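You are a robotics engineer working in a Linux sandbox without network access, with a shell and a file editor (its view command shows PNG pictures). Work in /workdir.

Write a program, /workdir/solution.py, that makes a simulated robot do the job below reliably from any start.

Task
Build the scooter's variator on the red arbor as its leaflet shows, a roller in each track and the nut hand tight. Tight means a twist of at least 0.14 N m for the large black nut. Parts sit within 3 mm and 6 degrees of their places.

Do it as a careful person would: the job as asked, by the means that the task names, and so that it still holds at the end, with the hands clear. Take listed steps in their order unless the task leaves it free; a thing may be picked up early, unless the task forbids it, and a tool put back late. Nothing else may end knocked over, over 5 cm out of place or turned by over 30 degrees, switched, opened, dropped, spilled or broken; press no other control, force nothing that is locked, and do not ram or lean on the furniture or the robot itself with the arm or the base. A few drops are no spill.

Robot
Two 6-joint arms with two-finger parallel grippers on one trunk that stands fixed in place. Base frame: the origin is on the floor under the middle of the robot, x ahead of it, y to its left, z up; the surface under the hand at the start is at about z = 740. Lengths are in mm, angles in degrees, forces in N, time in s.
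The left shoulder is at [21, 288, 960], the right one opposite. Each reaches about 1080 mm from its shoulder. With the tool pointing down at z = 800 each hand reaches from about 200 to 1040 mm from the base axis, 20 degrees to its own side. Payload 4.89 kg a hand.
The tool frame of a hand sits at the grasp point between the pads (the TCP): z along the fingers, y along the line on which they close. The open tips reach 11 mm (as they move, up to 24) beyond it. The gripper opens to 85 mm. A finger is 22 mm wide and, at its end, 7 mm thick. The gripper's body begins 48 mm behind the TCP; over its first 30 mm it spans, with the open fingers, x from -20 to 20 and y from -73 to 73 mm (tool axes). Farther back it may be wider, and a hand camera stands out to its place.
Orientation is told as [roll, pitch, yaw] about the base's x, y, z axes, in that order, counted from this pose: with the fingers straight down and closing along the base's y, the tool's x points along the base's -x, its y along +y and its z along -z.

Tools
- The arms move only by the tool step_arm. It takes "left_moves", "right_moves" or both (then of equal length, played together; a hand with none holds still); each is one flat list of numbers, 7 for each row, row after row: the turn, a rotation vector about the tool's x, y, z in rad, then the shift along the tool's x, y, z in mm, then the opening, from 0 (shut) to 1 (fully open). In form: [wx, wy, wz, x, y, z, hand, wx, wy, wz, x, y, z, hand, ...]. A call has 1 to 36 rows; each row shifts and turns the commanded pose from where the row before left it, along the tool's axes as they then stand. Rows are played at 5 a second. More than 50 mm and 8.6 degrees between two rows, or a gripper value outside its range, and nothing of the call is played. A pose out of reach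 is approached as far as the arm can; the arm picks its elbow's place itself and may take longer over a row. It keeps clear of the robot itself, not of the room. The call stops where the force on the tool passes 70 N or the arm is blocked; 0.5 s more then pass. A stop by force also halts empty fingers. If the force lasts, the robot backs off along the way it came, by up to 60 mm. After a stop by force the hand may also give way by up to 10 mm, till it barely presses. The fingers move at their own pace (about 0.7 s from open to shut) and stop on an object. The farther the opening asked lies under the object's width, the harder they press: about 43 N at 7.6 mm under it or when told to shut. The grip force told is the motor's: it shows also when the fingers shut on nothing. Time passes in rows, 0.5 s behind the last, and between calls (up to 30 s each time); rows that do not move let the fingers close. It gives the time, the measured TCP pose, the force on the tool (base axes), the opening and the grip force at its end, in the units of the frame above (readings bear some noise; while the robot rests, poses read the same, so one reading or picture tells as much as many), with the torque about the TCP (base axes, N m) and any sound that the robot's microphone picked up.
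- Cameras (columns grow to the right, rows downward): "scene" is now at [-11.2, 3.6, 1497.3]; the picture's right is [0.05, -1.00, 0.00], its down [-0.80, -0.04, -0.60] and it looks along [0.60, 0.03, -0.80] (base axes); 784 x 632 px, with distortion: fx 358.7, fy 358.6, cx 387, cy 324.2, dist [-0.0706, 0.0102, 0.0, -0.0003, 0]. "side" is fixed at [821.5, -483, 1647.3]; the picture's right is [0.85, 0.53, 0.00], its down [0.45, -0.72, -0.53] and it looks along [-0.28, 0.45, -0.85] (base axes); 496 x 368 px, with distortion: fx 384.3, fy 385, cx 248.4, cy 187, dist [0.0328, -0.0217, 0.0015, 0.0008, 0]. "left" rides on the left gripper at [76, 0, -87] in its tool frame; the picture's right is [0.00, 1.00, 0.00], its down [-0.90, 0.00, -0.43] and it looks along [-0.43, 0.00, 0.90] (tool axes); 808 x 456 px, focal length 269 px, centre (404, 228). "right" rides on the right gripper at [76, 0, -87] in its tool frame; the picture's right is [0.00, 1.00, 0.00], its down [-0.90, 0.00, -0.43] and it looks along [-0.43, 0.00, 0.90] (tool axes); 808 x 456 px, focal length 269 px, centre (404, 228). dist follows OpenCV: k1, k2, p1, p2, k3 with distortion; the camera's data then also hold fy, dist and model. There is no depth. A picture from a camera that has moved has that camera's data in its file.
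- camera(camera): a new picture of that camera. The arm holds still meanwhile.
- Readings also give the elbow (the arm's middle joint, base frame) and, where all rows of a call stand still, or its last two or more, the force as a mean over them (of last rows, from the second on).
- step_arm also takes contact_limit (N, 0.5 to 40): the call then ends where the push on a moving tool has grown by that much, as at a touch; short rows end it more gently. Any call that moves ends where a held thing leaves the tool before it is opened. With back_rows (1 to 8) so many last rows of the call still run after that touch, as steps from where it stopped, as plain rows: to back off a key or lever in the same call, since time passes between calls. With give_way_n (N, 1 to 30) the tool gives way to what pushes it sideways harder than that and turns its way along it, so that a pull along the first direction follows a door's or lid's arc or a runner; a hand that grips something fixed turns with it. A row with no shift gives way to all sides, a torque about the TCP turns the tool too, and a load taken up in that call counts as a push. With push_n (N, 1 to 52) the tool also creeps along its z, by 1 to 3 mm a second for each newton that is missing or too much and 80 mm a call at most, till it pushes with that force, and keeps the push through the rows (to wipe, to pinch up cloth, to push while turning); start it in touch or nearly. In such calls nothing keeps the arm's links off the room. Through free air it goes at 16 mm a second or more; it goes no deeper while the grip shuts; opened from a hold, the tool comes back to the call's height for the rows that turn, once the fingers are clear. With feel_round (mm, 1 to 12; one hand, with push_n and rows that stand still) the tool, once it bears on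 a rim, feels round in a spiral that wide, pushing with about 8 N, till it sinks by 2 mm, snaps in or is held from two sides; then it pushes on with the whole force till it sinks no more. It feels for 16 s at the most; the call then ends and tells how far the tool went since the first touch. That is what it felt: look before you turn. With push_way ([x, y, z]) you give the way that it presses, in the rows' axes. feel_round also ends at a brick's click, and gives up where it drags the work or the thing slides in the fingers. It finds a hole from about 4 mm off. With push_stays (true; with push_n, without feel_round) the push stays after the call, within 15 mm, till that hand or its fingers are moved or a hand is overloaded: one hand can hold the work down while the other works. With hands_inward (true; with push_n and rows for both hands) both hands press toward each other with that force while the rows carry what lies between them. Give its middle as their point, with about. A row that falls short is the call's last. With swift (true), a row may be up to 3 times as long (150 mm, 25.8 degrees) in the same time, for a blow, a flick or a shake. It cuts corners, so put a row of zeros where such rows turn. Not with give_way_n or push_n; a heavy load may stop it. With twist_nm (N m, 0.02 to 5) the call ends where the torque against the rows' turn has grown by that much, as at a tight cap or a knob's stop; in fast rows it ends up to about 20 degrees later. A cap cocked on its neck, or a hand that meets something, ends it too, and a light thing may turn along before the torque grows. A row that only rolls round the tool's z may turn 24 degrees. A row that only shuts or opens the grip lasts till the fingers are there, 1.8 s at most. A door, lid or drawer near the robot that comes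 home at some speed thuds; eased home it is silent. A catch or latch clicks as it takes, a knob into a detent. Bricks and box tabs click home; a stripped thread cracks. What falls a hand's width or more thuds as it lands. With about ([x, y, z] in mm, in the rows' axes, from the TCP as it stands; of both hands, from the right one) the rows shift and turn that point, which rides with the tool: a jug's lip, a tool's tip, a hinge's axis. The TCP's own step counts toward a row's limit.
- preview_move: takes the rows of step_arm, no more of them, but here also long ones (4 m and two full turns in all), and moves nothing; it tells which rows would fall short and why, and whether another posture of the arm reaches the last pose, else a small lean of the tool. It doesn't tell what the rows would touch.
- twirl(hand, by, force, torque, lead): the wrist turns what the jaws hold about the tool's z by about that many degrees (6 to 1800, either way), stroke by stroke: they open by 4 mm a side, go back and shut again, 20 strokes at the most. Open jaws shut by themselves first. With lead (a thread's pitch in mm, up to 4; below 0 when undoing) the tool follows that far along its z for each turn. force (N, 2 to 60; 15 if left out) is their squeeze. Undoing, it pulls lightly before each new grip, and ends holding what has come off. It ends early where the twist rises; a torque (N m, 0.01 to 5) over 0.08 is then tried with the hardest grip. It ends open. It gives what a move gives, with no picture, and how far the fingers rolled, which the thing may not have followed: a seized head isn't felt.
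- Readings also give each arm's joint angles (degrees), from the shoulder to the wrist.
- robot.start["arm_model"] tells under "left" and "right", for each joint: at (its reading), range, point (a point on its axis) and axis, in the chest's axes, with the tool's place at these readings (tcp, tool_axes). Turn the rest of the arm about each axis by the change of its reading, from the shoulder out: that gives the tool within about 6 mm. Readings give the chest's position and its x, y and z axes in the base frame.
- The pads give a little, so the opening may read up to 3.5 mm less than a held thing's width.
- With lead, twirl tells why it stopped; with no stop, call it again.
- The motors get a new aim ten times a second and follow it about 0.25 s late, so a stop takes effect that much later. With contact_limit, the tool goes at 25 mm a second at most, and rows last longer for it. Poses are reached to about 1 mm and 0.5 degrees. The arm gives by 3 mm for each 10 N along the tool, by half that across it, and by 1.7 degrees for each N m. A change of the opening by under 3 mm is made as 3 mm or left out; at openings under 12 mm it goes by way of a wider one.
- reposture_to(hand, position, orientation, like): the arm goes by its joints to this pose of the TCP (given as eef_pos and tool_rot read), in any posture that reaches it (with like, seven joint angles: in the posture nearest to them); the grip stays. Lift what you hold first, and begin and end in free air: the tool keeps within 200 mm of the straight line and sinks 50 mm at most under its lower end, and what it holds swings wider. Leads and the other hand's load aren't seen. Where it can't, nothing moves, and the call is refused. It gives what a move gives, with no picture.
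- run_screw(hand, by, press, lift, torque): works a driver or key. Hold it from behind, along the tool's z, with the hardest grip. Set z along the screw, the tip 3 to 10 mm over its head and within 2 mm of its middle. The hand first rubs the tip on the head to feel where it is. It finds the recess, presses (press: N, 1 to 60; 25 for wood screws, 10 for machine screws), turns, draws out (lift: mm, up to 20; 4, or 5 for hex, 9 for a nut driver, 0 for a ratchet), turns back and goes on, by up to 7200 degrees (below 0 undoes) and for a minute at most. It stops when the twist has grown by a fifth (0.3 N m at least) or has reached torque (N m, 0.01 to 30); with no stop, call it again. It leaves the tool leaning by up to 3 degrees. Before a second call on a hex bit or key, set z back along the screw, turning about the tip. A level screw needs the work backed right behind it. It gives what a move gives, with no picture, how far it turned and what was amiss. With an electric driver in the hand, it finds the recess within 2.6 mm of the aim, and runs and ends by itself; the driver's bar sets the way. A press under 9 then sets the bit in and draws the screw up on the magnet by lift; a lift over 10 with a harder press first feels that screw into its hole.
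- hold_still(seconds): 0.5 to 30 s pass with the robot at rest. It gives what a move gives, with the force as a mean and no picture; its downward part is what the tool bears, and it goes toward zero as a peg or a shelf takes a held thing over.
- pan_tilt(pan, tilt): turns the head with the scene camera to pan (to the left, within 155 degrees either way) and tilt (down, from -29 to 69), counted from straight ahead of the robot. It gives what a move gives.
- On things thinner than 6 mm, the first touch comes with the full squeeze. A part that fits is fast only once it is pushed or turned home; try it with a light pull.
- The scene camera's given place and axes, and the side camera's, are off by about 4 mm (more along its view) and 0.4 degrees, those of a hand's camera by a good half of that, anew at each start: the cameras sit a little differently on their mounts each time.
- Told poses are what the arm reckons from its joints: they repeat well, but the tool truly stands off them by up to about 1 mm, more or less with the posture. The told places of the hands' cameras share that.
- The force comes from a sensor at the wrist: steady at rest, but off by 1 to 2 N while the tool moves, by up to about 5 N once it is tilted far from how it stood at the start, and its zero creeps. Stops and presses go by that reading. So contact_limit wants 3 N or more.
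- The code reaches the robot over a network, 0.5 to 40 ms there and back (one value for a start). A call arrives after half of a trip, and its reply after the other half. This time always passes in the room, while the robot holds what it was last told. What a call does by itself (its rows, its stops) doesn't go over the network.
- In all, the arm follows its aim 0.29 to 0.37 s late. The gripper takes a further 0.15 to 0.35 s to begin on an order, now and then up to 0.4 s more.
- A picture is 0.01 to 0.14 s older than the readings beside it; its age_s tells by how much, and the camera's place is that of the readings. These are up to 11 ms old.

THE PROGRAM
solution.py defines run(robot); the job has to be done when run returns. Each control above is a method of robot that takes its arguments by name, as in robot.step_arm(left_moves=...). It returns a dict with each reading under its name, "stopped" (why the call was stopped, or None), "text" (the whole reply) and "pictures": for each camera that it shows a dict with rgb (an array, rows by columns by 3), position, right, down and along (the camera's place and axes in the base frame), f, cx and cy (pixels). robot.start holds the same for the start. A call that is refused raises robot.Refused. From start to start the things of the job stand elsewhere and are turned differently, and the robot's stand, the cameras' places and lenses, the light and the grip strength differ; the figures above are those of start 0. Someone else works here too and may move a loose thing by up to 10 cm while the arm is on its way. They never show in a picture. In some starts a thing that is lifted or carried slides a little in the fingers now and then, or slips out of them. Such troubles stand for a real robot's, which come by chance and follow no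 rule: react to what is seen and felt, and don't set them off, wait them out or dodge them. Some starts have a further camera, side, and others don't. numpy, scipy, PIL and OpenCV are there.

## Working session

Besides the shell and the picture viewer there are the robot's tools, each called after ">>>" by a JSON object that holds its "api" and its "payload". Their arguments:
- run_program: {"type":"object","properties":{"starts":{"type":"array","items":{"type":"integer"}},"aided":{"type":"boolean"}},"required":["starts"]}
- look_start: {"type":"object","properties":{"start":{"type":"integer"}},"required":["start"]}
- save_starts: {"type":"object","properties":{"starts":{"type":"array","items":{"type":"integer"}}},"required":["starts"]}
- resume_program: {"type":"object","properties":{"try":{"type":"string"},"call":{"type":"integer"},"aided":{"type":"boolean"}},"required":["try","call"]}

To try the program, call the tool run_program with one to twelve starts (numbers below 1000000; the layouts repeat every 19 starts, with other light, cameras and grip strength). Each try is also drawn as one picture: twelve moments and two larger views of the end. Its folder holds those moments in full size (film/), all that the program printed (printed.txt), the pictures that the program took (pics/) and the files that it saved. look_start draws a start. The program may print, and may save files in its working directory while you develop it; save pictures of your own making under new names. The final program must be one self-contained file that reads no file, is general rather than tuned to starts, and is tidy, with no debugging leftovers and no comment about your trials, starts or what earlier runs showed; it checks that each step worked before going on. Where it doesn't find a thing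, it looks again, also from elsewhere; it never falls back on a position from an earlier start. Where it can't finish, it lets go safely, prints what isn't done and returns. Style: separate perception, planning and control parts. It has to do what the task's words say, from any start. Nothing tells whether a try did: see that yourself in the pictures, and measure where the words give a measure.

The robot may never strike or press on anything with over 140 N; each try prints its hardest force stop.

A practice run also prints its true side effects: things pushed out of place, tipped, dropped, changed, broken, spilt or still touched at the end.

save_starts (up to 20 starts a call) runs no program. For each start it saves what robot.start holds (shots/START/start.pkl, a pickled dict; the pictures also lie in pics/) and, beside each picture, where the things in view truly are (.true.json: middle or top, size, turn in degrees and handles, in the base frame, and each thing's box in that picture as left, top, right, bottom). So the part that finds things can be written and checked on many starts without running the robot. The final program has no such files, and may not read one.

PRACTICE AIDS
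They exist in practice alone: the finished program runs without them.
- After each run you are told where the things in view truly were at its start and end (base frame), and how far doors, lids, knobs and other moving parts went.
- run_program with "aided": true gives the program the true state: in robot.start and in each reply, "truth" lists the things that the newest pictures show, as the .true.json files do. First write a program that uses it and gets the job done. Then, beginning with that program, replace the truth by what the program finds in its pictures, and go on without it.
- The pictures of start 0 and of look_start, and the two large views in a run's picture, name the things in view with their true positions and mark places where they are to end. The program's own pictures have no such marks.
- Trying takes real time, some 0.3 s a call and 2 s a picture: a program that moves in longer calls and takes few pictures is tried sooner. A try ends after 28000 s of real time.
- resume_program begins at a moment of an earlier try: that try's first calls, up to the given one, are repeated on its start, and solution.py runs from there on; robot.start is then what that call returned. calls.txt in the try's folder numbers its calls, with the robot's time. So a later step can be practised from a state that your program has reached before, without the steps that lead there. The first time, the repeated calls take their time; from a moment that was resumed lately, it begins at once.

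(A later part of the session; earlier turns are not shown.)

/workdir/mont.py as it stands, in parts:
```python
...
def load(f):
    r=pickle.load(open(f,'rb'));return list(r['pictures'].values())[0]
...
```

```bash
cd /workdir && cut -c1-230 runs/019_start13/trace.txt
```

```text
#2 survey_table []
#59   find_fixtures  -> None [<arbor [627.0, -38.1, 811.1] y3.8 l0.0 s0.78> <arbor [627.3, -38.5, 811.5] y3.9 l0.0 s0.72> <board [688.4, -270.8, 753.2] y3.9 l0.3 s0.74> <face [570.9, 135.7, 756.6] y0.3 l0.2 s0.83 ~lley face[-0.1, 
#66   examine [[765.4, -190.4]] -> <shim [765.0, -189.4, 759.7] y-2.3 l0.0 s0.71 ~pper shim[1.0, -0.4, -0.3] y-86 t0> 
#72   examine [[772.4, -293.7]] -> <washer [772.0, -292.3, 760.3] y-1.1 l0.1 s0.70 ~ld washer[1.0, -0.3, 0.3] y-86 t0> 
#78   examine [[588.0, -208.0]] -> <roller [588.1, -206.5, 758.7] y2.4 l0.0 s0.56 ~er weight[1.1, -0.5, -0.3] y4 t90> 
#85   examine [[644.0, -272.0]] -> <roller [642.6, -272.8, 759.0] y2.1 l0.1 s0.55 ~er weight[0.6, -0.8, -0.0] y4 t90> 
#92   examine [[592.0, -276.0]] -> <roller [593.0, -276.3, 758.6] y2.1 l0.1 s0.57 ~er weight[1.0, -0.3, -0.4] y4 t90> 
#99   examine [[638.0, -204.0]] -> <roller [638.2, -203.5, 758.3] y1.8 l0.0 s0.58 ~er weight[1.2, -0.5, -0.7] y4 t90> 
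#106   examine [[532.0, -94.0]] -> <sleeve [533.3, -93.1, 750.6] y92.1 l89.9 s0.56 ~ve sleeve[0.3, -0.1, -0.4] y-86 t90> 
#113   examine [[648.0, -344.0]] -> <roller [647.2, -342.6, 759.0] y2.0 l0.1 s0.55 ~er weight[0.2, -0.6, 0.0] y4 t90> 
#120   examine [[598.0, -348.0]] -> <roller [597.5, -346.2, 759.1] y1.4 l0.1 s0.54 ~er weight[0.5, -0.2, 0.1] y4 t90> 
#127   examine [[604.0, -230.0]] -> <piece [602.8, -230.5, 758.9] y-153.1 l96.9 s0.51 ~ide piece[-0.2, -0.5, -0.1] y4 t99> 
#134   examine [[866.0, -314.0]] -> <piece [865.0, -313.8, 748.0] y110.9 l0.0 s0.64 ~ide piece[1.0, -0.8, -1.0] y111 t0> 
#142   examine [[662.0, -390.0]] -> <nut [660.3, -393.4, 746.3] y43.3 l0.1 s0.63> 
#149   examine [[530.0, -382.0]] -> <piece [529.6, -380.5, 748.2] y156.7 l0.0 s0.55 ~ide piece[0.6, -0.5, -0.8] y156 t0> 
#149 do_step [face]
#156   examine [[533.3, -93.1, 750.6]] -> <sleeve [534.6, -93.1, 751.1] y94.3 l89.7 s0.55 ~ve sleeve[1.6, -0.1, 0.1] y-86 t90> 
#156 pick [{r [522.6, -94.0, 768.2, 4.3, -35.0] w24/38 c0.1 f90}]
#164   feel_down [768.2] -> -0.7 [522.2, -93.5, 767.5, 4.4, -35.2, 0.1] F[-0.5, -0.9, -0.6] w37.2
#167   in_fingers  -> <sleeve [534.1, -92.8, 751.1] y94.8 l90.0 s0.49 ~ve sleeve[2.1, -0.8, 0.1] y-85 t90> w22.5 in tool [-0.3, -0.3, 20.3]
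#168 put_down [90]
#170   feel_down [764.0] -> 2.0 [461.8, -79.4, 766.0, -15.1, 54.9, 0.3] F[1.0, -0.2, 1.5] w22.1
#179   examine [[570.9, 135.7, 756.6]] -> <face [571.0, 136.6, 755.9] y-5.0 l0.1 s0.87 ~lley face[0.0, -0.4, -1.1] y-179 t0> 
#179 pick [{l [571.0, 136.6, 790.6, -15.0, 0.0] w30/44 c0.0 f0}]
#186   feel_down [790.7] -> 0.5 [570.5, 136.8, 791.2, -14.8, -0.4, -0.1] F[0.9, -1.0, 0.3] w44.1
#189   in_fingers  -> <face [571.1, 136.6, 756.1] y-5.7 l0.2 s0.80 ~lley face[0.1, -0.4, -0.9] y-172 t0> w28.3 in tool [-0.2, 0.1, 37.1]
#193   check_hold  -> [0.5 0.1] <face [626.4, -37.7, 907.7] y-15.8 l0.4 s0.80 ~lley face[0.4, 0.3, -0.3] y178 t0>
#197   feel_down [836.3] -> 6.6 [626.6, -38.0, 842.9, -24.9, -0.8, 0.1] F[1.1, 0.0, -1.8] w28.3
#206   read_stack  -> [] [<face [626.9, -38.1, 792.2] y-176.2 l0.1 s0.79 ~lley face[-0.1, -0.1, -0.8] y177 t0>]
#206 do_step [shim]
#213   examine [[765.0, -189.4, 759.7]] -> <shim [764.8, -189.4, 759.6] y-2.9 l0.0 s0.72 ~pper shim[0.8, -0.4, -0.4] y-86 t0> 
#213 pick [{r [764.8, -189.4, 780.1, 17.1, 0.0] w31/45 c0.7 f0}]
#220   feel_down [780.1] -> 0.4 [765.0, -189.6, 780.5, 17.4, -0.3, 0.3] F[0.5, 0.4, -0.2] w45.1
#223   in_fingers  -> <shim [765.3, -189.3, 759.6] y-2.9 l0.0 s0.57 ~pper shim[1.3, -0.3, -0.4] y-86 t0> w30.0 in tool [-0.3, 0.1, 21.0]
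#227   check_hold  -> [0.3 0.1] <shim [626.9, -40.0, 892.2] y4.1 l0.4 s0.71 ~pper shim[0.9, -0.0, -0.8] y-79 t0>
#229   feel_down [836.7] -> 0.1 [626.8, -39.1, 836.8, 24.4, -0.3, 0.7] F[-0.5, -0.3, -0.2] w28.8
#237   read_stack  -> [] [<shim [627.6, -39.1, 810.3] y-176.2 l1.0 s0.73 ~pper shim[0.6, -1.1, -0.7] y-88 t0>]
#237 do_step [sleeve]
#243   examine [[445.9, -75.3, 754.1]] -> <sleeve [446.2, -75.3, 753.9] y-2.0 l0.3 s0.63 ~ve sleeve[0.2, -0.3, -1.1] y-83 t0> 
#243 pick [{r [446.2, -75.3, 774.9, 28.0, 0.0] w23/37 c0.0 f0}]
#251   feel_down [774.9] -> 0.3 [446.7, -74.8, 775.2, 28.2, -0.2, 0.3] F[-0.1, -0.6, -0.7] w36.8
#254   in_fingers  -> <sleeve [446.2, -75.9, 753.9] y-2.1 l0.5 s0.67 ~ve sleeve[0.2, 0.1, -1.1] y-83 t0> w22.5 in tool [0.8, 0.0, 21.2]
#258   check_hold  -> [0.1 0.0] <sleeve [627.2, -38.4, 905.9] y-5.9 l0.6 s0.54 ~ve sleeve[0.2, -0.4, -1.1] y-87 t0>
#260   feel_down [848.5] -> 0.5 [628.5, -38.1, 849.0, 24.4, -0.2, 0.3] F[0.0, 0.1, -0.6] w22.5
#268   read_stack  -> [] [<sleeve [627.8, -38.5, 825.2] y-176.2 l0.6 s0.63 ~ve sleeve[0.8, -0.5, -1.8] y-89 t0>]
#268 do_step [cup]
#275   examine [[549.6, 322.9, 759.6]] -> <cup [549.1, 323.8, 759.6] y30.2 l0.2 s0.65 ~oller cup[0.1, -0.2, -0.4] y-120 t0> 
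#275 pick [{l [549.1, 323.8, 785.6, 30.2, 0.0] w36/46 c0.0 f0}]
#283   feel_down [785.7] -> 0.2 [548.9, 323.2, 785.9, 30.5, 0.0, -0.1] F[0.3, 0.0, 0.6] w46.0
#286   in_fingers  -> <cup [549.3, 323.3, 759.6] y30.3 l0.1 s0.62 ~oller cup[0.3, -0.7, -0.4] y-120 t0> w35.3 in tool [-0.4, -0.2, 26.3]
#288   STOP stopped in row 14 (left hand): the held thing left the tool; the commanded pose is now the measured one
#288 SETBACK the roller cup slipped from the fingers
#294   read_stack  -> [] []
#294 survey_table []
#340   examine [[599.0, 97.2, 759.8]] -> <cup [599.6, 97.8, 760.4] y98.3 l0.1 s0.62 ~oller cup[0.6, -0.2, 0.4] y-172 t0> 
#340 pick [{r [599.6, 97.8, 786.4, 38.3, 0.0] w36/46 c0.7 f0}]
#348   feel_down [786.4] -> 0.6 [599.4, 97.7, 787.0, 38.4, -0.2, 0.0] F[0.3, 0.2, -0.7] w45.1
#351   in_fingers  -> <cup [599.6, 97.3, 760.3] y98.3 l0.2 s0.75 ~oller cup[0.6, -0.7, 0.3] y-172 t0> w35.3 in tool [0.2, -0.5, 26.7]
#355   check_hold  -> [0.5 0.1] <cup [628.0, -38.8, 910.1] y63.9 l0.4 s0.71 ~oller cup[-0.0, -0.8, 0.1] y154 t0>
#358   feel_down [858.2] -> 0.6 [627.5, -38.0, 858.8, 4.1, -0.4, 0.3] F[0.8, 0.3, -2.7] w35.3
#366   read_stack  -> [] [<cup [628.4, -37.9, 831.6] y-176.3 l0.3 s0.60 ~oller cup[0.4, -0.9, 0.6] y154 t0>]
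#366 do_step [roller]
#372   examine [[638.2, -203.5, 758.3]] -> <roller [638.1, -203.4, 758.4] y2.8 l0.0 s0.58 ~er weight[1.1, -0.4, -0.6] y4 t90> 
#372 pick [{r [638.1, -203.4, 783.0, 2.8, 0.0] w14/28 c0.0 f0}]
#378   feel_down [782.9] -> -0.3 [639.4, -203.0, 782.6, 2.7, 0.1, 0.2] F[1.0, 0.5, 0.7] w27.9
#381   in_fingers  -> <roller [638.4, -203.2, 758.3] y-4.1 l0.0 s0.52 ~er weight[1.4, -1.2, -0.7] y-10 t91> w14.1 in tool [1.0, -0.2, 24.3]
#385   check_hold  -> [2.1 18.5] <roller [654.0, -19.8, 853.6] y34.1 l1.9 s0.60 ~er weight[2.0, 0.2, -2.4] y32 t91>
#385 SETBACK the roller has slid in the fingers
#385 put_down []
#387   feel_down [772.4] -> 0.6 [477.9, -19.6, 773.0, 31.2, 0.0, 0.6] F[0.5, -0.3, -1.1] w14.1
#396   read_stack  -> [] [<cup [628.2, -38.0, 831.5] y-176.3 l0.1 s0.62 ~oller cup[0.2, -1.0, 0.5] y154 t0>]
#402   examine [[477.9, -19.7, 746.8]] -> <roller [471.7, -23.4, 748.5] y33.1 l0.0 s0.63 ~er weight[0.7, -0.4, -0.5] y30 t90> 
#402 pick [{r [471.7, -23.4, 773.1, 33.1, 0.0] w14/28 c0.0 f0}]
#409   feel_down [773.1] -> 0.4 [472.0, -23.4, 773.5, 33.1, 0.0, 0.1] F[0.5, 0.2, -0.4] w27.5
#412   in_fingers  -> <roller [471.8, -23.5, 748.5] y39.1 l0.0 s0.62 ~er weight[0.8, -0.5, -0.5] y34 t90> w14.5 in tool [0.3, -0.0, 25.0]
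#416   check_hold  -> [2.6 15.3] <roller [654.6, -20.7, 853.9] y33.8 l1.6 s0.72 ~er weight[1.6, 0.3, -2.1] y29 t90>
#416 SETBACK the roller has slid in the fingers
#416 put_down []
#418   feel_down [773.4] -> 1.2 [476.8, -20.2, 774.6, 27.9, -0.2, 0.3] F[0.1, 0.1, -0.4] w14.1
#427   read_stack  -> [] [<cup [628.3, -38.1, 831.7] y-176.2 l0.0 s0.61 ~oller cup[0.3, -1.1, 0.7] y154 t0>]
#433   examine [[477.7, -19.4, 747.4]] -> <roller [486.4, -15.5, 748.3] y25.6 l0.1 s0.61 ~er weight[1.4, -0.5, -0.7] y-152 t90> 
#433 pick [{r [486.4, -15.5, 772.9, 25.6, 0.0] w14/28 c0.0 f0}]
#439   feel_down [772.9] -> 0.5 [486.7, -15.3, 773.4, 25.4, -0.1, 0.1] F[0.3, 0.3, 0.1] w27.9
#442   in_fingers  -> <roller [486.7, -15.3, 748.3] y31.2 l0.1 s0.64 ~er weight[1.7, -0.3, -0.7] y-156 t90> w14.5 in tool [0.1, -0.1, 25.1]
#446   check_hold  -> [0.1 0.2] <roller [653.7, -21.1, 856.1] y33.8 l0.0 s0.52 ~er weight[0.7, -0.1, -0.9] y-153 t90>
#448   feel_down [859.5] -> 0.3 [653.8, -21.2, 859.8, 28.1, -0.4, 0.1] F[0.3, 0.2, -0.9] w14.1
#457   read_stack  -> [] [<roller [651.7, -20.4, 830.8] y36.2 l2.0 s0.50 ~er weight[0.7, -1.4, -0.2] y-143 t90> <cup [628.6, -37.3, 831.6] y-173.1 l0.1 s0.61 ~oller cup[0.6, -0.3, 0.6] y157 t0>]
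#464   examine [[588.1, -206.5, 758.7]] -> <roller [588.1, -206.3, 759.0] y2.7 l0.1 s0.54 ~er weight[1.1, -0.3, 0.0] y4 t90> 
#464 pick [{r [587.8, -201.3, 780.1, -87.3, 0.0] w18/32 c4.1 f0}]
#470   feel_down [780.1] -> -0.5 [588.2, -201.1, 779.6, -87.3, 0.2, 0.0] F[1.2, 0.8, -0.2] w31.5
#473   in_fingers  -> <roller [588.3, -207.2, 759.0] y-0.6 l0.1 s0.43 ~er weight[0.3, -1.2, 0.0] y4 t90> w18.1 in tool [-6.1, -0.2, 20.6]
#474 put_down [0]
#476   feel_down [766.6] -> 2.8 [478.4, -201.9, 769.4, 12.4, 0.3, 0.3] F[0.1, 0.3, -0.3] w18.1
#485   examine [[484.3, -200.7, 748.8]] -> <roller [483.5, -200.6, 748.8] y101.2 l0.0 s0.69 ~er weight[0.5, -0.6, -0.2] y102 t90> 
#485 pick [{r [483.5, -200.6, 773.4, -78.8, 0.0] w14/28 c0.5 f0}]
#491   feel_down [773.4] -> 0.2 [483.8, -200.1, 773.6, -78.8, 0.2, 0.0] F[0.3, 0.5, -1.5] w27.9
#494   in_fingers  -> <roller [483.9, -200.5, 748.8] y95.6 l0.0 s0.62 ~er weight[0.9, -0.5, -0.2] y103 t90> w14.1 in tool [-0.5, -0.0, 24.8]
#498   check_hold  -> [0.2 0.2] <roller [605.1, -55.5, 856.8] y-143.3 l0.3 s0.58 ~er weight[1.1, -0.5, -0.2] y-141 t90>
#500   feel_down [859.3] -> 0.5 [604.4, -55.7, 859.8, 42.1, 0.1, 0.3] F[0.4, 0.7, -0.6] w14.1
#509   read_stack  -> [] [<roller [604.1, -53.5, 830.4] y-142.8 l0.3 s0.55 ~er weight[1.1, -0.5, -0.6] y-145 t90> <roller [651.4, -21.0, 830.5] y33.4 l2.3 s0.51 ~er weight[0.4, -1.0, -0.5] y-145 t90> <cup [627.8, -37.2, 831.6] y-1
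#516   examine [[642.6, -272.8, 759.0]] -> <roller [642.4, -272.9, 759.3] y2.3 l0.0 s0.57 ~er weight[0.4, -0.9, 0.3] y4 t90> 
#516 pick [{r [642.4, -272.9, 783.9, 2.3, 0.0] w14/28 c0.0 f0}]
#522   feel_down [783.9] -> -0.5 [642.7, -273.0, 783.4, 2.2, 0.1, 0.3] F[0.5, 0.2, 0.5] w27.9
#525   in_fingers  -> <roller [642.8, -272.6, 759.3] y8.7 l0.0 s0.43 ~er weight[0.8, -0.6, 0.3] y2 t90> w14.1 in tool [-0.2, 0.2, 24.1]
#529   check_hold  -> [2.3 3.2] <roller [657.2, -50.3, 853.8] y-25.2 l0.7 s0.54 ~er weight[2.2, -0.3, -2.2] y-27 t90>
#532   feel_down [860.4] -> 0.2 [653.0, -48.9, 860.6, -31.6, -3.1, 0.4] F[0.0, 0.7, -0.8] w14.1
#541   read_stack  -> [] [<roller [604.5, -53.3, 830.0] y-145.6 l0.6 s0.48 ~er weight[1.5, -0.3, -1.0] y-145 t90> <roller [653.3, -50.0, 830.9] y-24.2 l2.4 s0.59 ~er weight[0.3, -1.0, -0.1] y-25 t90> <roller [651.5, -21.4, 831.1] 
#548   examine [[593.0, -276.3, 758.6]] -> <roller [592.7, -276.2, 759.1] y1.8 l0.0 s0.56 ~er weight[0.7, -0.2, 0.1] y4 t90> 
#548 pick [{r [592.7, -276.2, 783.7, 1.8, 0.0] w14/28 c0.0 f0}]
#556   feel_down [783.7] -> -0.5 [592.8, -276.2, 783.2, 2.0, -0.1, 0.2] F[0.7, 0.5, -0.1] w27.5
#559   in_fingers  -> <roller [592.6, -276.1, 759.1] y-2.9 l0.1 s0.69 ~er weight[0.6, -0.1, 0.1] y-9 t91> w14.5 in tool [0.3, -0.0, 24.2]
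#563   check_hold  -> [0.0 0.1] <roller [600.5, -24.6, 855.9] y-25.2 l0.4 s0.37 ~er weight[0.5, -0.6, -0.1] y-26 t90>
#565   feel_down [858.5] -> 1.2 [600.5, -24.9, 859.7, -20.2, 0.2, 0.7] F[0.2, 0.3, -0.4] w14.1
#574   read_stack  -> [] [<roller [604.4, -53.5, 830.1] y-145.4 l0.1 s0.49 ~er weight[1.4, -0.5, -0.9] y-145 t90> <roller [653.3, -49.7, 830.9] y-23.9 l2.0 s0.60 ~er weight[0.3, -0.7, -0.1] y-25 t90> <roller [651.1, -20.8, 830.3] 
#581   examine [[647.2, -342.6, 759.0]] -> <roller [647.2, -342.5, 759.4] y1.4 l0.1 s0.52 ~er weight[0.2, -0.5, 0.4] y4 t90> 
#581 pick [{r [647.2, -342.5, 784.0, 1.4, 0.0] w14/28 c0.0 f0}]
#587   feel_down [784.0] -> -0.5 [647.5, -343.1, 783.5, 1.4, 0.1, 0.3] F[0.5, 0.0, -0.2] w28.3
#590   in_fingers  -> <roller [647.7, -343.1, 759.4] y-4.2 l0.1 s0.61 ~er weight[0.7, -0.1, 0.4] y10 t89> w14.5 in tool [-0.2, -0.1, 24.1]
#594   check_hold  -> [0.1 0.3] <roller [625.2, -6.5, 856.4] y95.3 l0.0 s0.70 ~er weight[1.2, -0.5, 0.4] y108 t89>
#596   feel_down [858.5] -> 0.6 [624.9, -6.6, 859.1, 100.6, 0.0, 0.4] F[0.4, 0.5, -0.6] w14.1
#605   read_stack  -> [] [<roller [604.7, -52.7, 830.1] y-149.6 l0.3 s0.58 ~er weight[0.7, -0.7, -0.9] y-148 t90> <roller [654.3, -50.7, 831.0] y-29.2 l0.3 s0.56 ~er weight[0.3, 0.3, 0.0] y-28 t90> <roller [653.2, -22.7, 830.9] y3
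#612   examine [[597.5, -346.2, 759.1]] -> <roller [597.6, -346.4, 758.6] y1.6 l0.0 s0.57 ~er weight[0.6, -0.4, -0.4] y4 t90> 
#612 pick [{r [597.6, -346.4, 783.2, 1.6, 0.0] w14/28 c0.0 f0}]
#619   feel_down [783.2] -> 0.3 [597.2, -346.6, 783.5, 1.5, 0.0, 0.2] F[0.0, -0.1, -0.1] w28.3
#622   in_fingers  -> <roller [598.0, -346.7, 758.6] y9.2 l0.0 s0.74 ~er weight[1.0, -0.7, -0.4] y-14 t91> w14.1 in tool [-0.9, -0.2, 24.9]
#626   check_hold  -> [0.2 0.3] <roller [629.9, -68.6, 856.1] y91.5 l0.2 s0.53 ~er weight[0.9, 0.4, -0.9] y73 t91>
#628   feel_down [859.3] -> 1.3 [630.0, -69.3, 860.6, 84.2, 0.0, 0.4] F[-0.1, 0.6, 1.3] w14.1
#637   read_stack  -> [] [<roller [605.4, -55.8, 830.5] y-144.0 l1.9 s0.54 ~er weight[1.4, -0.8, -0.5] y-143 t90> <roller [632.3, -67.8, 830.6] y-82.8 l0.0 s0.52 ~er weight[1.3, -0.8, -0.4] y-83 t90> <roller [654.9, -50.4, 830.9] 
#637 do_step [plate]
#644   examine [[752.4, -3.3, 745.8]] -> <plate [753.5, -2.4, 745.9] y96.9 l0.1 s0.66 ~amp plate[0.5, -0.4, -0.1] y-173 t0> 
#644 pick [{r [753.5, -2.4, 768.4, 16.9, 0.0] w26/40 c0.0 f0}]
#651   feel_down [768.4] -> 1.1 [753.0, -2.4, 769.5, 16.5, 0.1, 0.4] F[0.6, 0.5, 0.5] w40.7
#654   in_fingers  -> <plate [752.6, -2.2, 746.0] y97.4 l0.2 s0.68 ~amp plate[-0.4, -0.2, 0.0] y-173 t0> w26.5 in tool [0.3, 0.2, 23.4]
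#658   check_hold  -> [0.4 0.6] <plate [627.1, -38.6, 897.5] y66.7 l0.4 s0.64 ~amp plate[0.1, -0.6, 0.5] y157 t0>
#660   feel_down [870.5] -> 0.4 [627.5, -38.6, 870.9, -12.6, 0.5, 0.6] F[-0.1, 0.2, -0.5] w26.5
#668   read_stack  -> [] [<plate [627.7, -38.7, 847.5] y-172.9 l0.2 s0.67 ~amp plate[0.7, -0.7, 0.5] y157 t0>]
#668 do_step [piece]
#674   examine [[602.8, -230.5, 758.9]] -> <piece [602.9, -230.7, 759.0] y-153.8 l96.1 s0.47 ~ide piece[-0.1, -0.7, -0.0] y4 t99> 
#674 pick [{l [617.3, -223.6, 778.4, -153.8, -35.0] w20/34 c6.2 f90}]
#682   feel_down [778.4] -> -1.4 [618.3, -223.3, 777.0, -153.8, -34.9, -0.2] F[0.5, 1.4, 0.4] w33.6
#685   in_fingers  -> <piece [603.3, -230.4, 758.7] y-154.1 l96.1 s0.50 ~ide piece[0.3, -0.4, -0.3] y3 t99> w19.1 in tool [-3.2, -0.2, 24.6]
#686 put_down [90]
#688   feel_down [762.4] -> 3.8 [500.6, -175.8, 766.2, 6.4, 54.8, 0.3] F[0.5, 1.7, 0.7] w19.1
#697   examine [[482.4, -177.9, 749.4]] -> <piece [485.4, -178.5, 748.3] y8.3 l0.0 s0.70 ~ide piece[0.4, -0.5, -0.7] y9 t0> 
#697 pick [{r [485.4, -178.5, 773.1, 8.3, 0.0] w19/33 c0.0 f0}]
#703   feel_down [773.1] -> -0.6 [484.8, -178.2, 772.5, 8.2, -0.1, 0.4] F[0.2, 1.4, -0.1] w33.6
#706   in_fingers  -> <piece [485.0, -177.8, 748.3] y9.6 l0.0 s0.59 ~ide piece[0.0, 0.2, -0.7] y9 t0> w19.1 in tool [-0.3, 0.2, 24.3]
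#710   check_hold  -> [0.3 0.2] <piece [645.5, 0.7, 869.2] y66.6 l0.5 s0.52 ~ide piece[0.5, -0.3, 0.2] y66 t1>
#713   feel_down [869.6] -> 0.2 [644.1, 0.7, 869.8, 65.3, -0.4, 0.8] F[-0.6, 0.5, 0.6] w19.1
#722   read_stack  -> [] [<piece [644.2, 1.2, 845.0] y65.0 l0.9 s0.60 ~ide piece[0.2, -0.8, -1.0] y65 t0> <plate [627.8, -38.7, 847.2] y-173.2 l0.2 s0.65 ~amp plate[0.8, -0.7, 0.2] y157 t0>]
#729   examine [[529.6, -380.5, 748.2]] -> <piece [529.5, -380.5, 748.3] y155.9 l0.0 s0.55 ~ide piece[0.5, -0.5, -0.7] y156 t0> 
#729 pick [{r [529.5, -380.5, 773.1, -24.1, 0.0] w19/33 c0.0 f0}]
#736   feel_down [773.1] -> -0.3 [530.5, -380.7, 772.8, -24.6, 0.3, 0.1] F[0.5, 1.5, 0.6] w33.6
#739   in_fingers  -> <piece [529.5, -380.3, 748.3] y156.9 l0.0 s0.64 ~ide piece[0.5, -0.3, -0.7] y156 t0> w19.1 in tool [0.9, 0.1, 23.5]
#743   check_hold  -> [0.2 0.1] <piece [587.6, -44.5, 870.2] y-173.6 l0.2 s0.55 ~ide piece[0.6, -0.5, -0.8] y-174 t0>
#746   feel_down [868.7] -> 0.0 [586.2, -43.2, 868.7, 4.9, 0.4, 0.2] F[0.0, 1.9, -0.1] w19.1
#755   read_stack  -> [] [<piece [584.7, -43.4, 845.1] y-175.7 l1.3 s0.66 ~ide piece[0.7, -0.4, -0.9] y-174 t0> <piece [644.8, 0.8, 845.3] y64.6 l1.0 s0.59 ~ide piece[0.8, -0.2, -0.7] y65 t0> <plate [627.6, -38.8, 847.2] y-177.6 l
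#761   examine [[865.0, -313.8, 748.0]] -> <piece [864.8, -313.9, 748.3] y110.4 l0.0 s0.62 ~ide piece[0.8, -0.9, -0.7] y111 t0> 
#761 pick [{r [864.8, -313.9, 773.2, -69.6, 0.0] w19/33 c0.3 f0}]
#768   feel_down [773.2] -> -0.9 [864.3, -313.6, 772.3, -69.9, 0.2, 0.1] F[-0.2, 0.3, -0.4] w33.6
#771   in_fingers  -> <piece [864.9, -313.8, 748.4] y111.3 l0.0 s0.73 ~ide piece[0.9, -0.8, -0.6] y110 t0> w18.9 in tool [-0.5, 0.4, 23.9]
#776   check_hold  -> [0.3 0.3] <piece [651.2, -74.6, 870.6] y-57.8 l0.4 s0.68 ~ide piece[0.2, -0.6, -0.4] y-59 t0>
#780   feel_down [869.4] -> 14.0 [651.3, -75.8, 883.4, 120.7, -0.2, 0.1] F[-0.2, 0.9, 0.6] w18.9
#783   feel_down [869.4] -> 13.0 [650.6, -76.4, 882.4, 120.7, -0.2, 0.1] F[0.1, 0.7, 1.5] w18.9
#786   feel_down [869.4] -> 13.3 [652.6, -75.3, 882.7, 120.7, -0.2, 0.1] F[0.3, 1.4, 0.3] w18.9
#789   feel_down [869.4] -> 7.1 [648.7, -77.0, 876.5, 120.7, -0.2, 0.1] F[-0.2, 0.1, 1.6] w18.9
#792   feel_down [869.4] -> 7.1 [647.9, -77.4, 876.5, 120.7, -0.2, 0.1] F[-0.1, 0.8, 1.7] w18.9
#795   feel_down [869.4] -> 6.9 [650.0, -76.3, 876.3, 120.7, -0.2, 0.1] F[-0.2, 1.6, 1.5] w18.9
#798   feel_down [869.4] -> 6.5 [646.6, -78.0, 875.9, 120.7, -0.2, 0.1] F[0.5, 1.2, 1.1] w18.9
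#801   feel_down [869.4] -> 7.1 [651.2, -75.5, 876.5, 120.7, -0.2, 0.1] F[-0.5, 0.9, 1.4] w18.9
#804   feel_down [869.4] -> 6.4 [649.5, -78.2, 875.8, 120.7, -0.1, 0.1] F[-0.4, 1.8, 0.1] w18.9
#807   feel_down [869.4] -> 6.6 [645.5, -78.6, 876.0, 120.7, -0.2, 0.1] F[0.9, 1.2, -0.4] w18.9
#810   feel_down [869.4] -> 7.3 [652.4, -75.0, 876.7, 120.7, -0.2, 0.1] F[0.1, 1.2, 1.8] w18.9
#813   feel_down [869.4] -> 3.8 [643.2, -79.6, 873.2, 120.7, -0.2, 0.1] F[0.5, 0.6, 1.6] w18.9
#816   feel_down [869.4] -> 7.0 [654.1, -74.0, 876.4, 120.8, -0.2, 0.1] F[0.5, 1.2, 0.8] w18.9
#819   feel_down [869.4] -> 6.4 [648.1, -75.4, 875.8, 120.7, -0.2, 0.1] F[0.8, 1.0, 1.2] w18.9
#819 SETBACK the slide piece does not go in
#820 put_down []
#822   feel_down [769.8] -> 2.5 [484.9, -93.7, 772.3, 20.3, -0.3, 0.7] F[0.4, 0.7, -0.3] w18.9
#831   read_stack  -> [] [<piece [585.8, -49.2, 845.1] y-165.0 l1.3 s0.63 ~ide piece[0.8, -0.2, -0.9] y-165 t0> <piece [638.2, 3.4, 845.3] y75.6 l0.8 s0.59 ~ide piece[0.2, -0.6, -0.7] y76 t0> <plate [627.0, -38.0, 847.4] y-165.6 l
#838   examine [[485.0, -93.0, 748.2]] -> <piece [485.4, -93.4, 748.1] y-159.6 l0.0 s0.55 ~ide piece[0.4, -0.4, -0.9] y-160 t0> 
#838 pick [{r [485.4, -93.4, 773.0, 20.4, 0.0] w19/33 c0.0 f0}]
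#844   feel_down [773.0] -> -0.1 [485.2, -93.0, 772.9, 20.0, 0.2, 0.2] F[0.4, 0.7, -0.3] w33.6
#847   in_fingers  -> <piece [485.1, -92.6, 748.1] y-157.3 l0.1 s0.68 ~ide piece[1.1, 0.4, -0.9] y-160 t0> w18.9 in tool [-0.1, 0.4, 24.8]
#851   check_hold  -> [0.1 0.2] <piece [657.5, -69.2, 870.0] y-46.2 l0.4 s0.71 ~ide piece[0.5, -0.2, -0.0] y-49 t0>
#853   feel_down [870.1] -> 0.2 [657.9, -69.5, 870.3, 131.3, -0.2, 0.2] F[-1.0, 1.0, -0.2] w18.9
#862   read_stack  -> [] [<piece [585.7, -48.0, 844.8] y-166.2 l1.2 s0.66 ~ide piece[0.7, -0.0, -1.2] y-167 t0> <piece [657.5, -69.6, 845.3] y-47.6 l1.4 s0.61 ~ide piece[0.5, -0.6, -0.7] y-48 t0> <piece [639.8, 3.1, 844.8] y73.6 l
#862 do_step [gear]
#869   examine [[712.3, 211.2, 744.8]] -> <gear [712.2, 212.2, 744.1] y6.5 l0.1 s0.67 ~rter gear[0.2, 0.2, -0.9] y-75 t0> 
#869 pick [{l [712.2, 212.2, 761.2, -3.5, 0.0] w56/70 c0.0 f0}]
#875   feel_down [761.2] -> -0.9 [712.8, 212.5, 760.3, -3.5, 0.0, 0.2] F[0.2, 0.0, -0.2] w69.9
#878   in_fingers  -> <gear [712.6, 212.4, 744.1] y6.4 l0.2 s0.64 ~rter gear[0.6, -0.6, -0.9] y-75 t0> w54.8 in tool [0.3, -0.2, 16.3]
#882   check_hold  -> [0.1 0.1] <gear [627.0, -37.8, 893.1] y-16.1 l0.2 s0.69 ~rter gear[1.0, 0.2, -0.9] y-98 t0>
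#884   feel_down [874.0] -> -0.3 [627.3, -37.9, 873.7, -25.9, 0.2, 0.5] F[0.8, -0.3, -0.8] w54.8
#893   read_stack  -> [] [<gear [626.6, -37.6, 857.3] y-179.9 l0.3 s0.69 ~rter gear[0.6, -0.6, -0.7] y-98 t0>]
#893 do_step [washer]
#900   examine [[772.0, -292.3, 760.3]] -> <washer [771.7, -292.5, 760.4] y-4.6 l0.0 s0.77 ~ld washer[0.7, -0.5, 0.4] y-86 t0> 
#900 pick [{r [771.7, -292.5, 782.9, -64.6, 0.0] w27/41 c0.2 f0}]
#906   feel_down [782.9] -> -0.8 [772.2, -292.4, 782.1, -64.8, 0.3, 0.0] F[-0.1, 1.3, 0.0] w40.3
#909   in_fingers  -> <washer [772.3, -292.8, 760.3] y-4.6 l0.0 s0.57 ~ld washer[1.3, -0.8, -0.7] y-87 t0> w25.2 in tool [-0.5, -0.0, 21.7]
#913   check_hold  -> [0.1 0.0] <washer [628.3, -38.4, 893.1] y83.8 l0.4 s0.66 ~ld washer[1.3, -0.4, -0.9] y2 t1>
#916   feel_down [886.2] -> 1.0 [627.3, -38.7, 887.2, 23.6, 0.2, 0.4] F[-0.3, -0.3, 0.9] w25.2
#925   read_stack  -> [] [<washer [626.7, -38.6, 865.0] y-176.2 l0.8 s0.75 ~ld washer[0.7, -0.6, 1.0] y1 t0>]
#925 do_step [nut]
#932   examine [[660.3, -393.4, 746.3]] -> <nut [660.3, -393.4, 746.0] y42.4 l0.0 s0.66> 
#932 pick [{r [663.2, -406.3, 767.9, -77.6, 20.0] w19/33 c10.7 f0}]
#939   feel_down [767.9] -> 0.0 [663.2, -405.3, 767.9, -77.8, 20.2, -0.1] F[0.8, 0.9, -0.1] w33.2
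#942   in_fingers  -> <nut [660.5, -393.4, 745.9] y42.5 l0.1 s0.72> w19.1 in tool [3.8, 0.0, 24.9]
#943 put_down [0]
#945   feel_down [765.1] -> 3.0 [526.6, -472.4, 768.1, -28.0, 20.3, 0.1] F[0.6, 1.4, -0.1] w18.9
#954   examine [[515.9, -466.6, 746.1]] -> <nut [515.4, -466.7, 745.7] y31.6 l0.1 s0.70> 
#954 pick [{r [515.4, -466.7, 766.8, -28.4, 0.0] w19/33 c0.0 f0}]
#961   feel_down [766.8] -> 0.3 [515.7, -467.2, 767.1, -28.6, 0.2, 0.1] F[0.6, 1.4, -0.6] w33.2
#964   in_fingers  -> <nut [515.2, -467.0, 745.7] y31.7 l0.1 s0.67> w18.9 in tool [0.4, -0.2, 21.5]
#968   check_hold  -> [0.2 0.0] <nut [629.8, -40.2, 898.3] y83.3 l0.5 s0.67>
#971   feel_down [902.2] -> 1.2 [627.6, -37.9, 903.4, 23.1, 0.4, 0.6] F[0.3, 1.0, -0.9] w18.9
#972   twirl [900] -> False [627.4, -38.7, 901.4, 23.8, 1.1, 0.5] 900.0
#973   twirl [900] -> False [627.7, -38.2, 898.2, 23.3, 1.6, 0.6] 900.0
#974   STOP the twist at the wrist rose to the torque asked for
#974   twirl [900] -> True [628.1, -38.8, 896.7, -54.1, 0.9, -1.2] 456.0
#982   read_stack  -> [] [<nut [627.3, -38.5, 871.6] y-174.9 l0.4 s0.66 ~ld washer[1.3, -0.5, 7.6] y0 t0>]
```

```bash
cd /workdir && grep -n -E "SETBACK|STOP|do_step|survey" runs/019_start0/trace.txt | cut -c1-150; sed -n '/do_step \[washer/,$p' runs/019_start0/trace.txt | cut -c1-200 | head -40; grep -B5 "has slid" runs/019_start0/trace.txt | cut -c1-200
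```

```text
1:#2 survey_table []
16:#149 do_step [face]
34:#216   STOP stopped in row 6 (right hand): the held thing left the tool; the commanded pose is now the measured one
35:#216 SETBACK the pulley face slipped from the fingers
37:#224 do_step [shim]
47:#259 do_step [sleeve]
55:#289 do_step [cup]
60:#308   STOP stopped in row 1 (left hand): the held thing left the tool; the commanded pose is now the measured one
61:#308 SETBACK the roller cup slipped from the fingers
63:#315 survey_table []
71:#385 do_step [roller]
84:#439 SETBACK the roller has slid in the fingers
123:#616 do_step [plate]
131:#648 do_step [piece]
144:#700 SETBACK the slide piece has slid in the fingers
162:#776 do_step [gear]
170:#808 do_step [washer]
174:#824 SETBACK the fingers did not get hold of the gold washer
179:#841   STOP stopped in row 6 (right hand): the held thing left the tool; the commanded pose is now the measured one
180:#841 SETBACK the gold washer slipped from the fingers
182:#848 survey_table []
189:#923 SETBACK the fingers did not get hold of the gold washer
193:#938 SETBACK the fingers did not get hold of the gold washer
197:#953 SETBACK the fingers did not get hold of the gold washer
201:#965   STOP stopped in row 3 (right hand): the held thing left the tool; the commanded pose is now the measured one
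202:#965 SETBACK the right arm did not get there
204:#972 SETBACK there is no way to take the gold washer
206:#978 SETBACK there is no way to take the gold washer
210:#993 SETBACK the fingers did not get hold of the gold washer
#808 do_step [washer]
#815   examine [[711.0, -288.4, 759.8]] -> <washer [711.0, -288.3, 759.8] y-3.9 l0.0 s0.75 ~ld washer[-0.0, 0.7, -0.2] y-94 t0> 
#815 pick [{r [711.0, -288.3, 782.3, -3.9, 0.0] w27/41 c0.7 f0}]
#821   feel_down [782.3] -> 1.0 [711.5, -288.9, 783.3, -4.1, -0.2, 0.1] F[0.5, 0.9, -0.4] w40.3
#824 SETBACK the fingers did not get hold of the gold washer
#831   examine [[711.0, -288.3, 759.8]] -> <washer [711.1, -287.3, 759.9] y-3.8 l0.0 s0.72 ~ld washer[-0.9, 0.7, -0.1] y-94 t0> 
#831 pick [{r [711.1, -287.3, 782.5, 16.2, 0.0] w27/41 c0.7 f0}]
#836   feel_down [782.5] -> -0.6 [711.1, -287.2, 781.9, 15.9, -0.4, -0.1] F[0.7, 0.8, -0.3] w40.7
#839   in_fingers  -> <washer [711.3, -287.4, 759.9] y-3.8 l0.0 s0.58 ~ld washer[-0.7, 0.6, -1.1] y-97 t0> w25.2 in tool [-0.0, -0.1, 22.1]
#841   STOP stopped in row 6 (right hand): the held thing left the tool; the commanded pose is now the measured one
#841 SETBACK the gold washer slipped from the fingers
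#848   read_stack  -> [] []
#848 survey_table []
#895   examine [[717.3, -185.0]] -> None 
#901   examine [[709.1, -288.1]] -> None 
#907   examine [[686.0, -222.0]] -> <washer [686.1, -230.2, 750.6] y-0.2 l0.0 s0.68 ~ld washer[0.1, -0.2, -0.4] y-94 t0> 
#913   examine [[686.1, -230.2, 750.6]] -> <washer [686.2, -229.8, 750.4] y-0.8 l0.0 s0.66 ~ld washer[0.2, 0.2, -0.6] y-94 t0> 
#913 pick [{r [682.4, -232.9, 775.1, 39.2, 0.0] w27/41 c7.2 f0}]
#920   feel_down [775.1] -> 1.0 [682.3, -232.4, 776.1, 38.8, -0.1, -0.1] F[0.4, 1.0, 0.1] w40.7
#923 SETBACK the fingers did not get hold of the gold washer
#929   examine [[686.2, -229.8, 750.4]] -> <washer [686.7, -229.9, 750.5] y-1.3 l0.0 s0.70 ~ld washer[0.7, 0.1, -0.5] y-94 t0> 
#929 pick [{r [686.7, -229.9, 775.3, -1.3, 0.0] w27/41 c2.1 f0}]
#935   feel_down [775.3] -> 0.1 [685.9, -229.5, 775.4, -1.3, -0.1, -0.2] F[0.7, 1.4, 0.1] w40.3
#938 SETBACK the fingers did not get hold of the gold washer
#944   examine [[686.7, -229.9, 750.5]] -> <washer [686.1, -229.8, 750.8] y-4.0 l0.0 s0.73 ~ld washer[-0.9, 0.2, -0.2] y-94 t0> 
#944 pick [{r [686.1, -229.8, 775.5, 16.0, 0.0] w27/41 c2.1 f0}]
#950   feel_down [775.5] -> -0.2 [686.2, -229.5, 775.3, 16.1, 0.1, 0.2] F[0.5, 0.8, 0.2] w41.1
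#953 SETBACK the fingers did not get hold of the gold washer
#959   examine [[686.1, -229.8, 750.8]] -> <washer [686.0, -229.1, 751.0] y-4.0 l0.0 s0.73 ~ld washer[-1.0, 0.9, 0.0] y-95 t0> 
#959 pick [{r [686.0, -229.1, 774.6, -24.0, 0.0] w27/41 c1.1 f0}]
#964   feel_down [774.5] -> -0.3 [685.6, -228.6, 774.2, -24.2, 0.1, 0.1] F[0.7, 1.0, 0.2] w41.1
#965   STOP stopped in row 3 (right hand): the held thing left the tool; the commanded pose is now the measured one
#965 SETBACK the right arm did not get there
#972   examine [[686.0, -229.1, 751.0]] -> <washer [690.2, -222.3, 750.3] y-5.2 l0.0 s0.70 ~ld washer[0.2, 0.7, -0.7] y-91 t0> 
#972 SETBACK there is no way to take the gold washer
#978   examine [[690.2, -222.3, 750.3]] -> <washer [690.3, -222.6, 750.5] y-1.7 l0.0 s0.67 ~ld washer[0.3, 0.4, -0.5] y-91 t0> 
#978 SETBACK there is no way to take the gold washer
#984   examine [[690.3, -222.6, 750.5]] -> <washer [690.3, -222.5, 750.6] y-3.2 l0.0 s0.69 ~ld washer[0.3, 0.5, -0.4] y-91 t0> 
#984 pick [{r [690.3, -222.5, 775.3, -3.2, 0.0] w27/41 c2.1 f0}]
#990   feel_down [775.3] -> 0.4 [690.3, -222.1, 775.7, -3.4, -0.2, 0.2] F[0.5, 1.1, -0.1] w41.1
#425   examine [[541.5, -176.5, 758.1]] -> <roller [541.9, -176.8, 759.0] y-6.3 l0.1 s0.58 ~er weight[-0.1, 0.2, -0.0] y-4 t90> 
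#425 pick [{r [541.9, -176.8, 783.6, -6.3, 0.0] w14/28 c0.0 f0}]
#432   feel_down [783.6] -> 0.3 [542.1, -177.0, 783.9, -6.5, -0.2, 0.1] F[0.5, 0.5, -0.4] w28.5
#435   in_fingers  -> <roller [541.0, -177.2, 758.9] y-2.7 l0.0 s0.59 ~er weight[-1.0, -0.2, -0.1] y-19 t91> w14.1 in tool [1.2, -0.4, 24.9]
#439   check_hold  -> [2.2 18.0] <roller [619.7, 6.4, 854.3] y26.8 l1.1 s0.45 ~er weight[0.7, 0.4, -1.7] y11 t91>
#439 SETBACK the roller has slid in the fingers
--
#686   examine [[722.2, 72.1, 747.9]] -> <piece [722.1, 73.0, 748.5] y117.4 l0.1 s0.62 ~ide piece[0.1, 0.0, -0.5] y117 t0> 
#686 pick [{l [722.1, 73.0, 773.4, -62.6, 0.0] w19/33 c0.1 f0}]
#693   feel_down [773.4] -> -0.1 [721.6, 73.6, 773.3, -62.8, -0.2, -0.1] F[-0.5, 0.1, 0.1] w32.9
#696   in_fingers  -> <piece [721.7, 73.5, 748.5] y116.4 l0.0 s0.66 ~ide piece[-0.3, 0.5, -0.5] y117 t0> w18.9 in tool [0.0, 0.1, 24.8]
#700   check_hold  -> [1.6 13.0] <piece [612.5, 28.5, 869.6] y58.3 l13.2 s0.53 ~ide piece[-0.5, -0.5, 0.6] y59 t0>
#700 SETBACK the slide piece has slid in the fingers
```

```bash
cd /workdir && cat > lg.py <<'E'
import sys,pickle,glob
import numpy as np
d=glob.glob('runs/%s'%sys.argv[1])[0]
start,log,calls=pickle.load(open(d+'/log.pkl','rb'))
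for spec in sys.argv[2:]:
    a,_,b=spec.partition('-')
    for n in range(int(a),int(b or a)+1):
        name,kw,r=log[n-1]
        side='left' if 'left_moves' in kw or 'left' in (kw.get('hand'),kw.get('camera')) else 'right'
        if name=='camera': print(n,'cam',side);continue
        m=np.array(kw.get(side+'_moves',[0]*7)).reshape(-1,7)
        print(n,name[:5],side[0],len(m),'op%.1f'%(m[-1,6]*85),{k:v for k,v in kw.items() if 'moves' not in k},r.get('clock'),r[side+'_eef_pos'],r[side+'_tool_rot'],'F',r[side+'_force'],'w',r[side+'_grip_width'],'g',r[side+'_grip_force'],(r.get('stopped') or '')[:90],r.get('sound',''))
E
python lg.py 019_start0 821-824 836-841 920-922 935-937 950-952 964-966 990-992; python - <<'E'
import pickle
start,log,calls=pickle.load(open('/workdir/runs/019_start0/log.pkl','rb'))
ks=set()
for n,k,r in log: ks|=set(r)
print(ks)
for t in start['truth']: print(t)
E
```

```text
821 step_ r 15 op40.6 {'contact_limit': 4.5} 1197.4 [711.5, -288.9, 783.3] [0.1, -0.2, -4.1] F [0.5, 0.9, -0.4] w 40.3 g 0.0  
822 step_ r 3 op22.6 {} 1199.0 [711.8, -289.3, 785.3] [0.2, -0.3, -3.6] F [0.9, 0.1, 4.8] w 22.6 g 0.7  
823 step_ r 3 op40.6 {} 1201.0 [711.7, -289.3, 785.3] [0.2, -0.2, -3.6] F [0.7, 1.3, -0.6] w 40.3 g 0.1  
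824 step_ r 3 op40.6 {} 1202.3 [711.0, -289.3, 823.2] [0.2, -0.3, -3.6] F [0.6, 0.7, -0.5] w 40.3 g 0.0  
836 step_ r 15 op40.6 {'contact_limit': 4.5} 1220.5 [711.1, -287.2, 781.9] [-0.1, -0.4, 15.9] F [0.7, 0.8, -0.3] w 40.7 g 0.1  
837 step_ r 3 op22.6 {} 1222.2 [711.1, -287.3, 782.0] [-0.1, -0.4, 15.9] F [0.2, 0.4, 0.1] w 25.2 g 16.3  
838 step_ r 1 op22.6 {} 1223.0 [711.1, -287.3, 782.0] [-0.1, -0.4, 15.9] F [0.3, 0.7, -0.3] w 25.2 g 16.6  
839 cam right
840 step_ r 2 op22.6 {} 1224.1 [710.9, -287.4, 801.8] [-0.1, -0.4, 15.9] F [0.1, 1.1, -0.3] w 25.2 g 17.2  
841 step_ r 15 op22.6 {} 1225.7 [669.3, -191.8, 849.8] [-0.5, -0.3, 20.7] F [0.6, 0.7, -0.2] w 22.6 g 0.1 stopped in row 6 (right hand): the held thing left the tool; the commanded pose is now the 
920 step_ r 15 op40.6 {'contact_limit': 4.5} 1320.4 [682.3, -232.4, 776.1] [-0.1, -0.1, 38.8] F [0.4, 1.0, 0.1] w 40.7 g 0.0  
921 step_ r 3 op18.6 {} 1322.2 [682.3, -232.6, 776.8] [-0.1, -0.1, 38.8] F [0.0, 0.7, 1.8] w 18.9 g 0.0  
922 step_ r 3 op40.6 {} 1323.9 [682.3, -232.5, 776.0] [-0.1, -0.1, 38.8] F [-0.4, 1.3, 0.3] w 40.7 g 0.1  
935 step_ r 15 op40.6 {'contact_limit': 4.5} 1342.3 [685.9, -229.5, 775.4] [-0.2, -0.1, -1.3] F [0.7, 1.4, 0.1] w 40.3 g 0.0  
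936 step_ r 3 op18.6 {} 1344.1 [685.9, -229.4, 776.7] [-0.1, -0.2, -1.3] F [-0.4, 0.7, 3.7] w 18.5 g 0.3  
937 step_ r 3 op40.6 {} 1345.8 [685.8, -229.6, 775.3] [-0.1, -0.1, -1.3] F [0.3, 1.0, -0.3] w 40.3 g 0.1  
950 step_ r 15 op40.6 {'contact_limit': 4.5} 1364.4 [686.2, -229.5, 775.3] [0.2, 0.1, 16.1] F [0.5, 0.8, 0.2] w 41.1 g 0.2  
951 step_ r 3 op18.6 {} 1366.2 [686.3, -229.7, 776.8] [0.1, 0.0, 16.1] F [-0.1, 0.1, 3.6] w 19.2 g 0.1  
952 step_ r 3 op40.6 {} 1368.1 [686.2, -229.4, 775.4] [0.1, 0.0, 16.1] F [0.9, 0.8, 0.4] w 41.1 g 0.2  
964 step_ r 14 op40.6 {'contact_limit': 4.5} 1385.1 [685.6, -228.6, 774.2] [0.1, 0.1, -24.2] F [0.7, 1.0, 0.2] w 41.1 g 0.0  
965 step_ r 3 op22.6 {} 1387.0 [685.3, -229.1, 776.4] [0.2, 0.0, -24.2] F [0.7, 0.9, 0.5] w 22.9 g 0.0 stopped in row 3 (right hand): the held thing left the tool; the commanded pose is now the 
966 step_ r 1 op22.6 {} 1387.9 [685.7, -228.9, 816.7] [0.2, -0.1, -24.2] F [0.1, 0.7, -0.2] w 22.9 g 0.0  
990 step_ r 15 op40.6 {'contact_limit': 4.5} 1420.1 [690.3, -222.1, 775.7] [0.2, -0.2, -3.4] F [0.5, 1.1, -0.1] w 41.1 g 0.1  
991 step_ r 3 op18.6 {} 1421.9 [690.5, -222.2, 776.7] [0.1, -0.2, -3.4] F [0.1, 1.4, 2.4] w 19.2 g 0.2  
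992 step_ r 3 op40.6 {} 1423.5 [690.4, -222.1, 775.8] [0.1, -0.2, -3.4] F [1.2, 1.5, -0.2] w 41.1 g 0.0  
{'left_grip_force', 'right_grip_width', 'stopped', 'right_force', 'stopped in row 6 (right hand)', 'stopped in row 3 (right hand)', 'right_eef_pos', 'chest position', 'stopped in row 13 (left hand)', 'left_tool_rot', 'taken', 'right_wrist_torque', 'left_joint angles', 'right_joint angles', "right joints allow a turn about the tool's z of", 'truth', 'right_elbow', 'right_grip_force', 'pictures', 'clock', 'stopped in row 1 (left hand)', 'right_mean force', 'left_eef_pos', 'left_elbow', 'left_force', 'right_tool_rot', 'left_grip_width', 'stopped in row 13 (right hand)', "left joints allow a turn about the tool's z of", 'chest axes', 'left_mean force', 'stopped in row 12 (right hand)', 'left_wrist_torque', 'head pan, tilt'}
{'name': 'vaned pulley face', 'centre': [429.0, 74.0, 757.0], 'size': [112.0, 112.0, 34.0], 'yaw': -81.0, 'tilt': 0, 'foot_top_z': [740.0, 774.0]}
{'name': 'ribbed roller cup', 'centre': [426.0, 348.0, 760.0], 'size': [112.0, 112.0, 40.0], 'yaw': 135.0, 'tilt': 0, 'foot_top_z': [740.0, 780.0]}
{'name': 'notched ramp plate', 'centre': [696.0, 192.0, 746.0], 'size': [102.0, 100.0, 12.0], 'yaw': 163.0, 'tilt': 0, 'foot_top_z': [740.0, 751.0]}
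{'name': 'starter gear', 'centre': [843.0, 303.0, 745.0], 'size': [56.0, 56.0, 10.0], 'yaw': 98.0, 'tilt': 0, 'foot_top_z': [740.0, 750.0]}
{'name': 'wide copper shim', 'centre': [719.0, -186.0, 760.0], 'size': [31.0, 31.0, 2.0], 'yaw': -94.0, 'tilt': 0, 'foot_top_z': [759.0, 761.0]}
{'name': 'steel drive sleeve', 'centre': [719.0, -81.0, 755.0], 'size': [24.0, 24.0, 30.0], 'yaw': 23.0, 'tilt': 0, 'foot_top_z': [740.0, 770.0]}
{'name': 'gold washer', 'centre': [711.0, -289.0, 760.0], 'size': [27.0, 27.0, 3.0], 'yaw': -94.0, 'tilt': 0, 'foot_top_z': [759.0, 762.0]}
{'name': 'blue roller weight', 'centre': [542.0, -177.0, 759.0], 'size': [18.0, 18.0, 14.0], 'yaw': -4.0, 'tilt': 90, 'foot_top_z': [749.0, 769.0]}
{'name': 'blue roller weight', 'centre': [536.0, -247.0, 759.0], 'size': [18.0, 18.0, 14.0], 'yaw': -4.0, 'tilt': 90, 'foot_top_z': [749.0, 769.0]}
{'name': 'blue roller weight', 'centre': [531.0, -317.0, 759.0], 'size': [18.0, 18.0, 14.0], 'yaw': -4.0, 'tilt': 90, 'foot_top_z': [749.0, 769.0]}
{'name': 'blue roller weight', 'centre': [592.0, -181.0, 759.0], 'size': [18.0, 18.0, 14.0], 'yaw': -4.0, 'tilt': 90, 'foot_top_z': [749.0, 769.0]}
{'name': 'blue roller weight', 'centre': [586.0, -251.0, 759.0], 'size': [18.0, 18.0, 14.0], 'yaw': -4.0, 'tilt': 90, 'foot_top_z': [749.0, 769.0]}
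{'name': 'blue roller weight', 'centre': [581.0, -321.0, 759.0], 'size': [18.0, 18.0, 14.0], 'yaw': -4.0, 'tilt': 90, 'foot_top_z': [749.0, 769.0]}
{'name': 'cream slide piece', 'centre': [584.0, 117.0, 749.0], 'size': [14.0, 19.0, 18.0], 'yaw': 85.0, 'tilt': 0, 'foot_top_z': [740.0, 757.0]}
{'name': 'cream slide piece', 'centre': [671.0, -226.0, 759.0], 'size': [14.0, 19.0, 18.0], 'yaw': -50.0, 'tilt': 0, 'foot_top_z': [750.0, 767.0]}
{'name': 'cream slide piece', 'centre': [699.0, 6.0, 749.0], 'size': [14.0, 19.0, 18.0], 'yaw': 27.0, 'tilt': 0, 'foot_top_z': [740.0, 757.0]}
```

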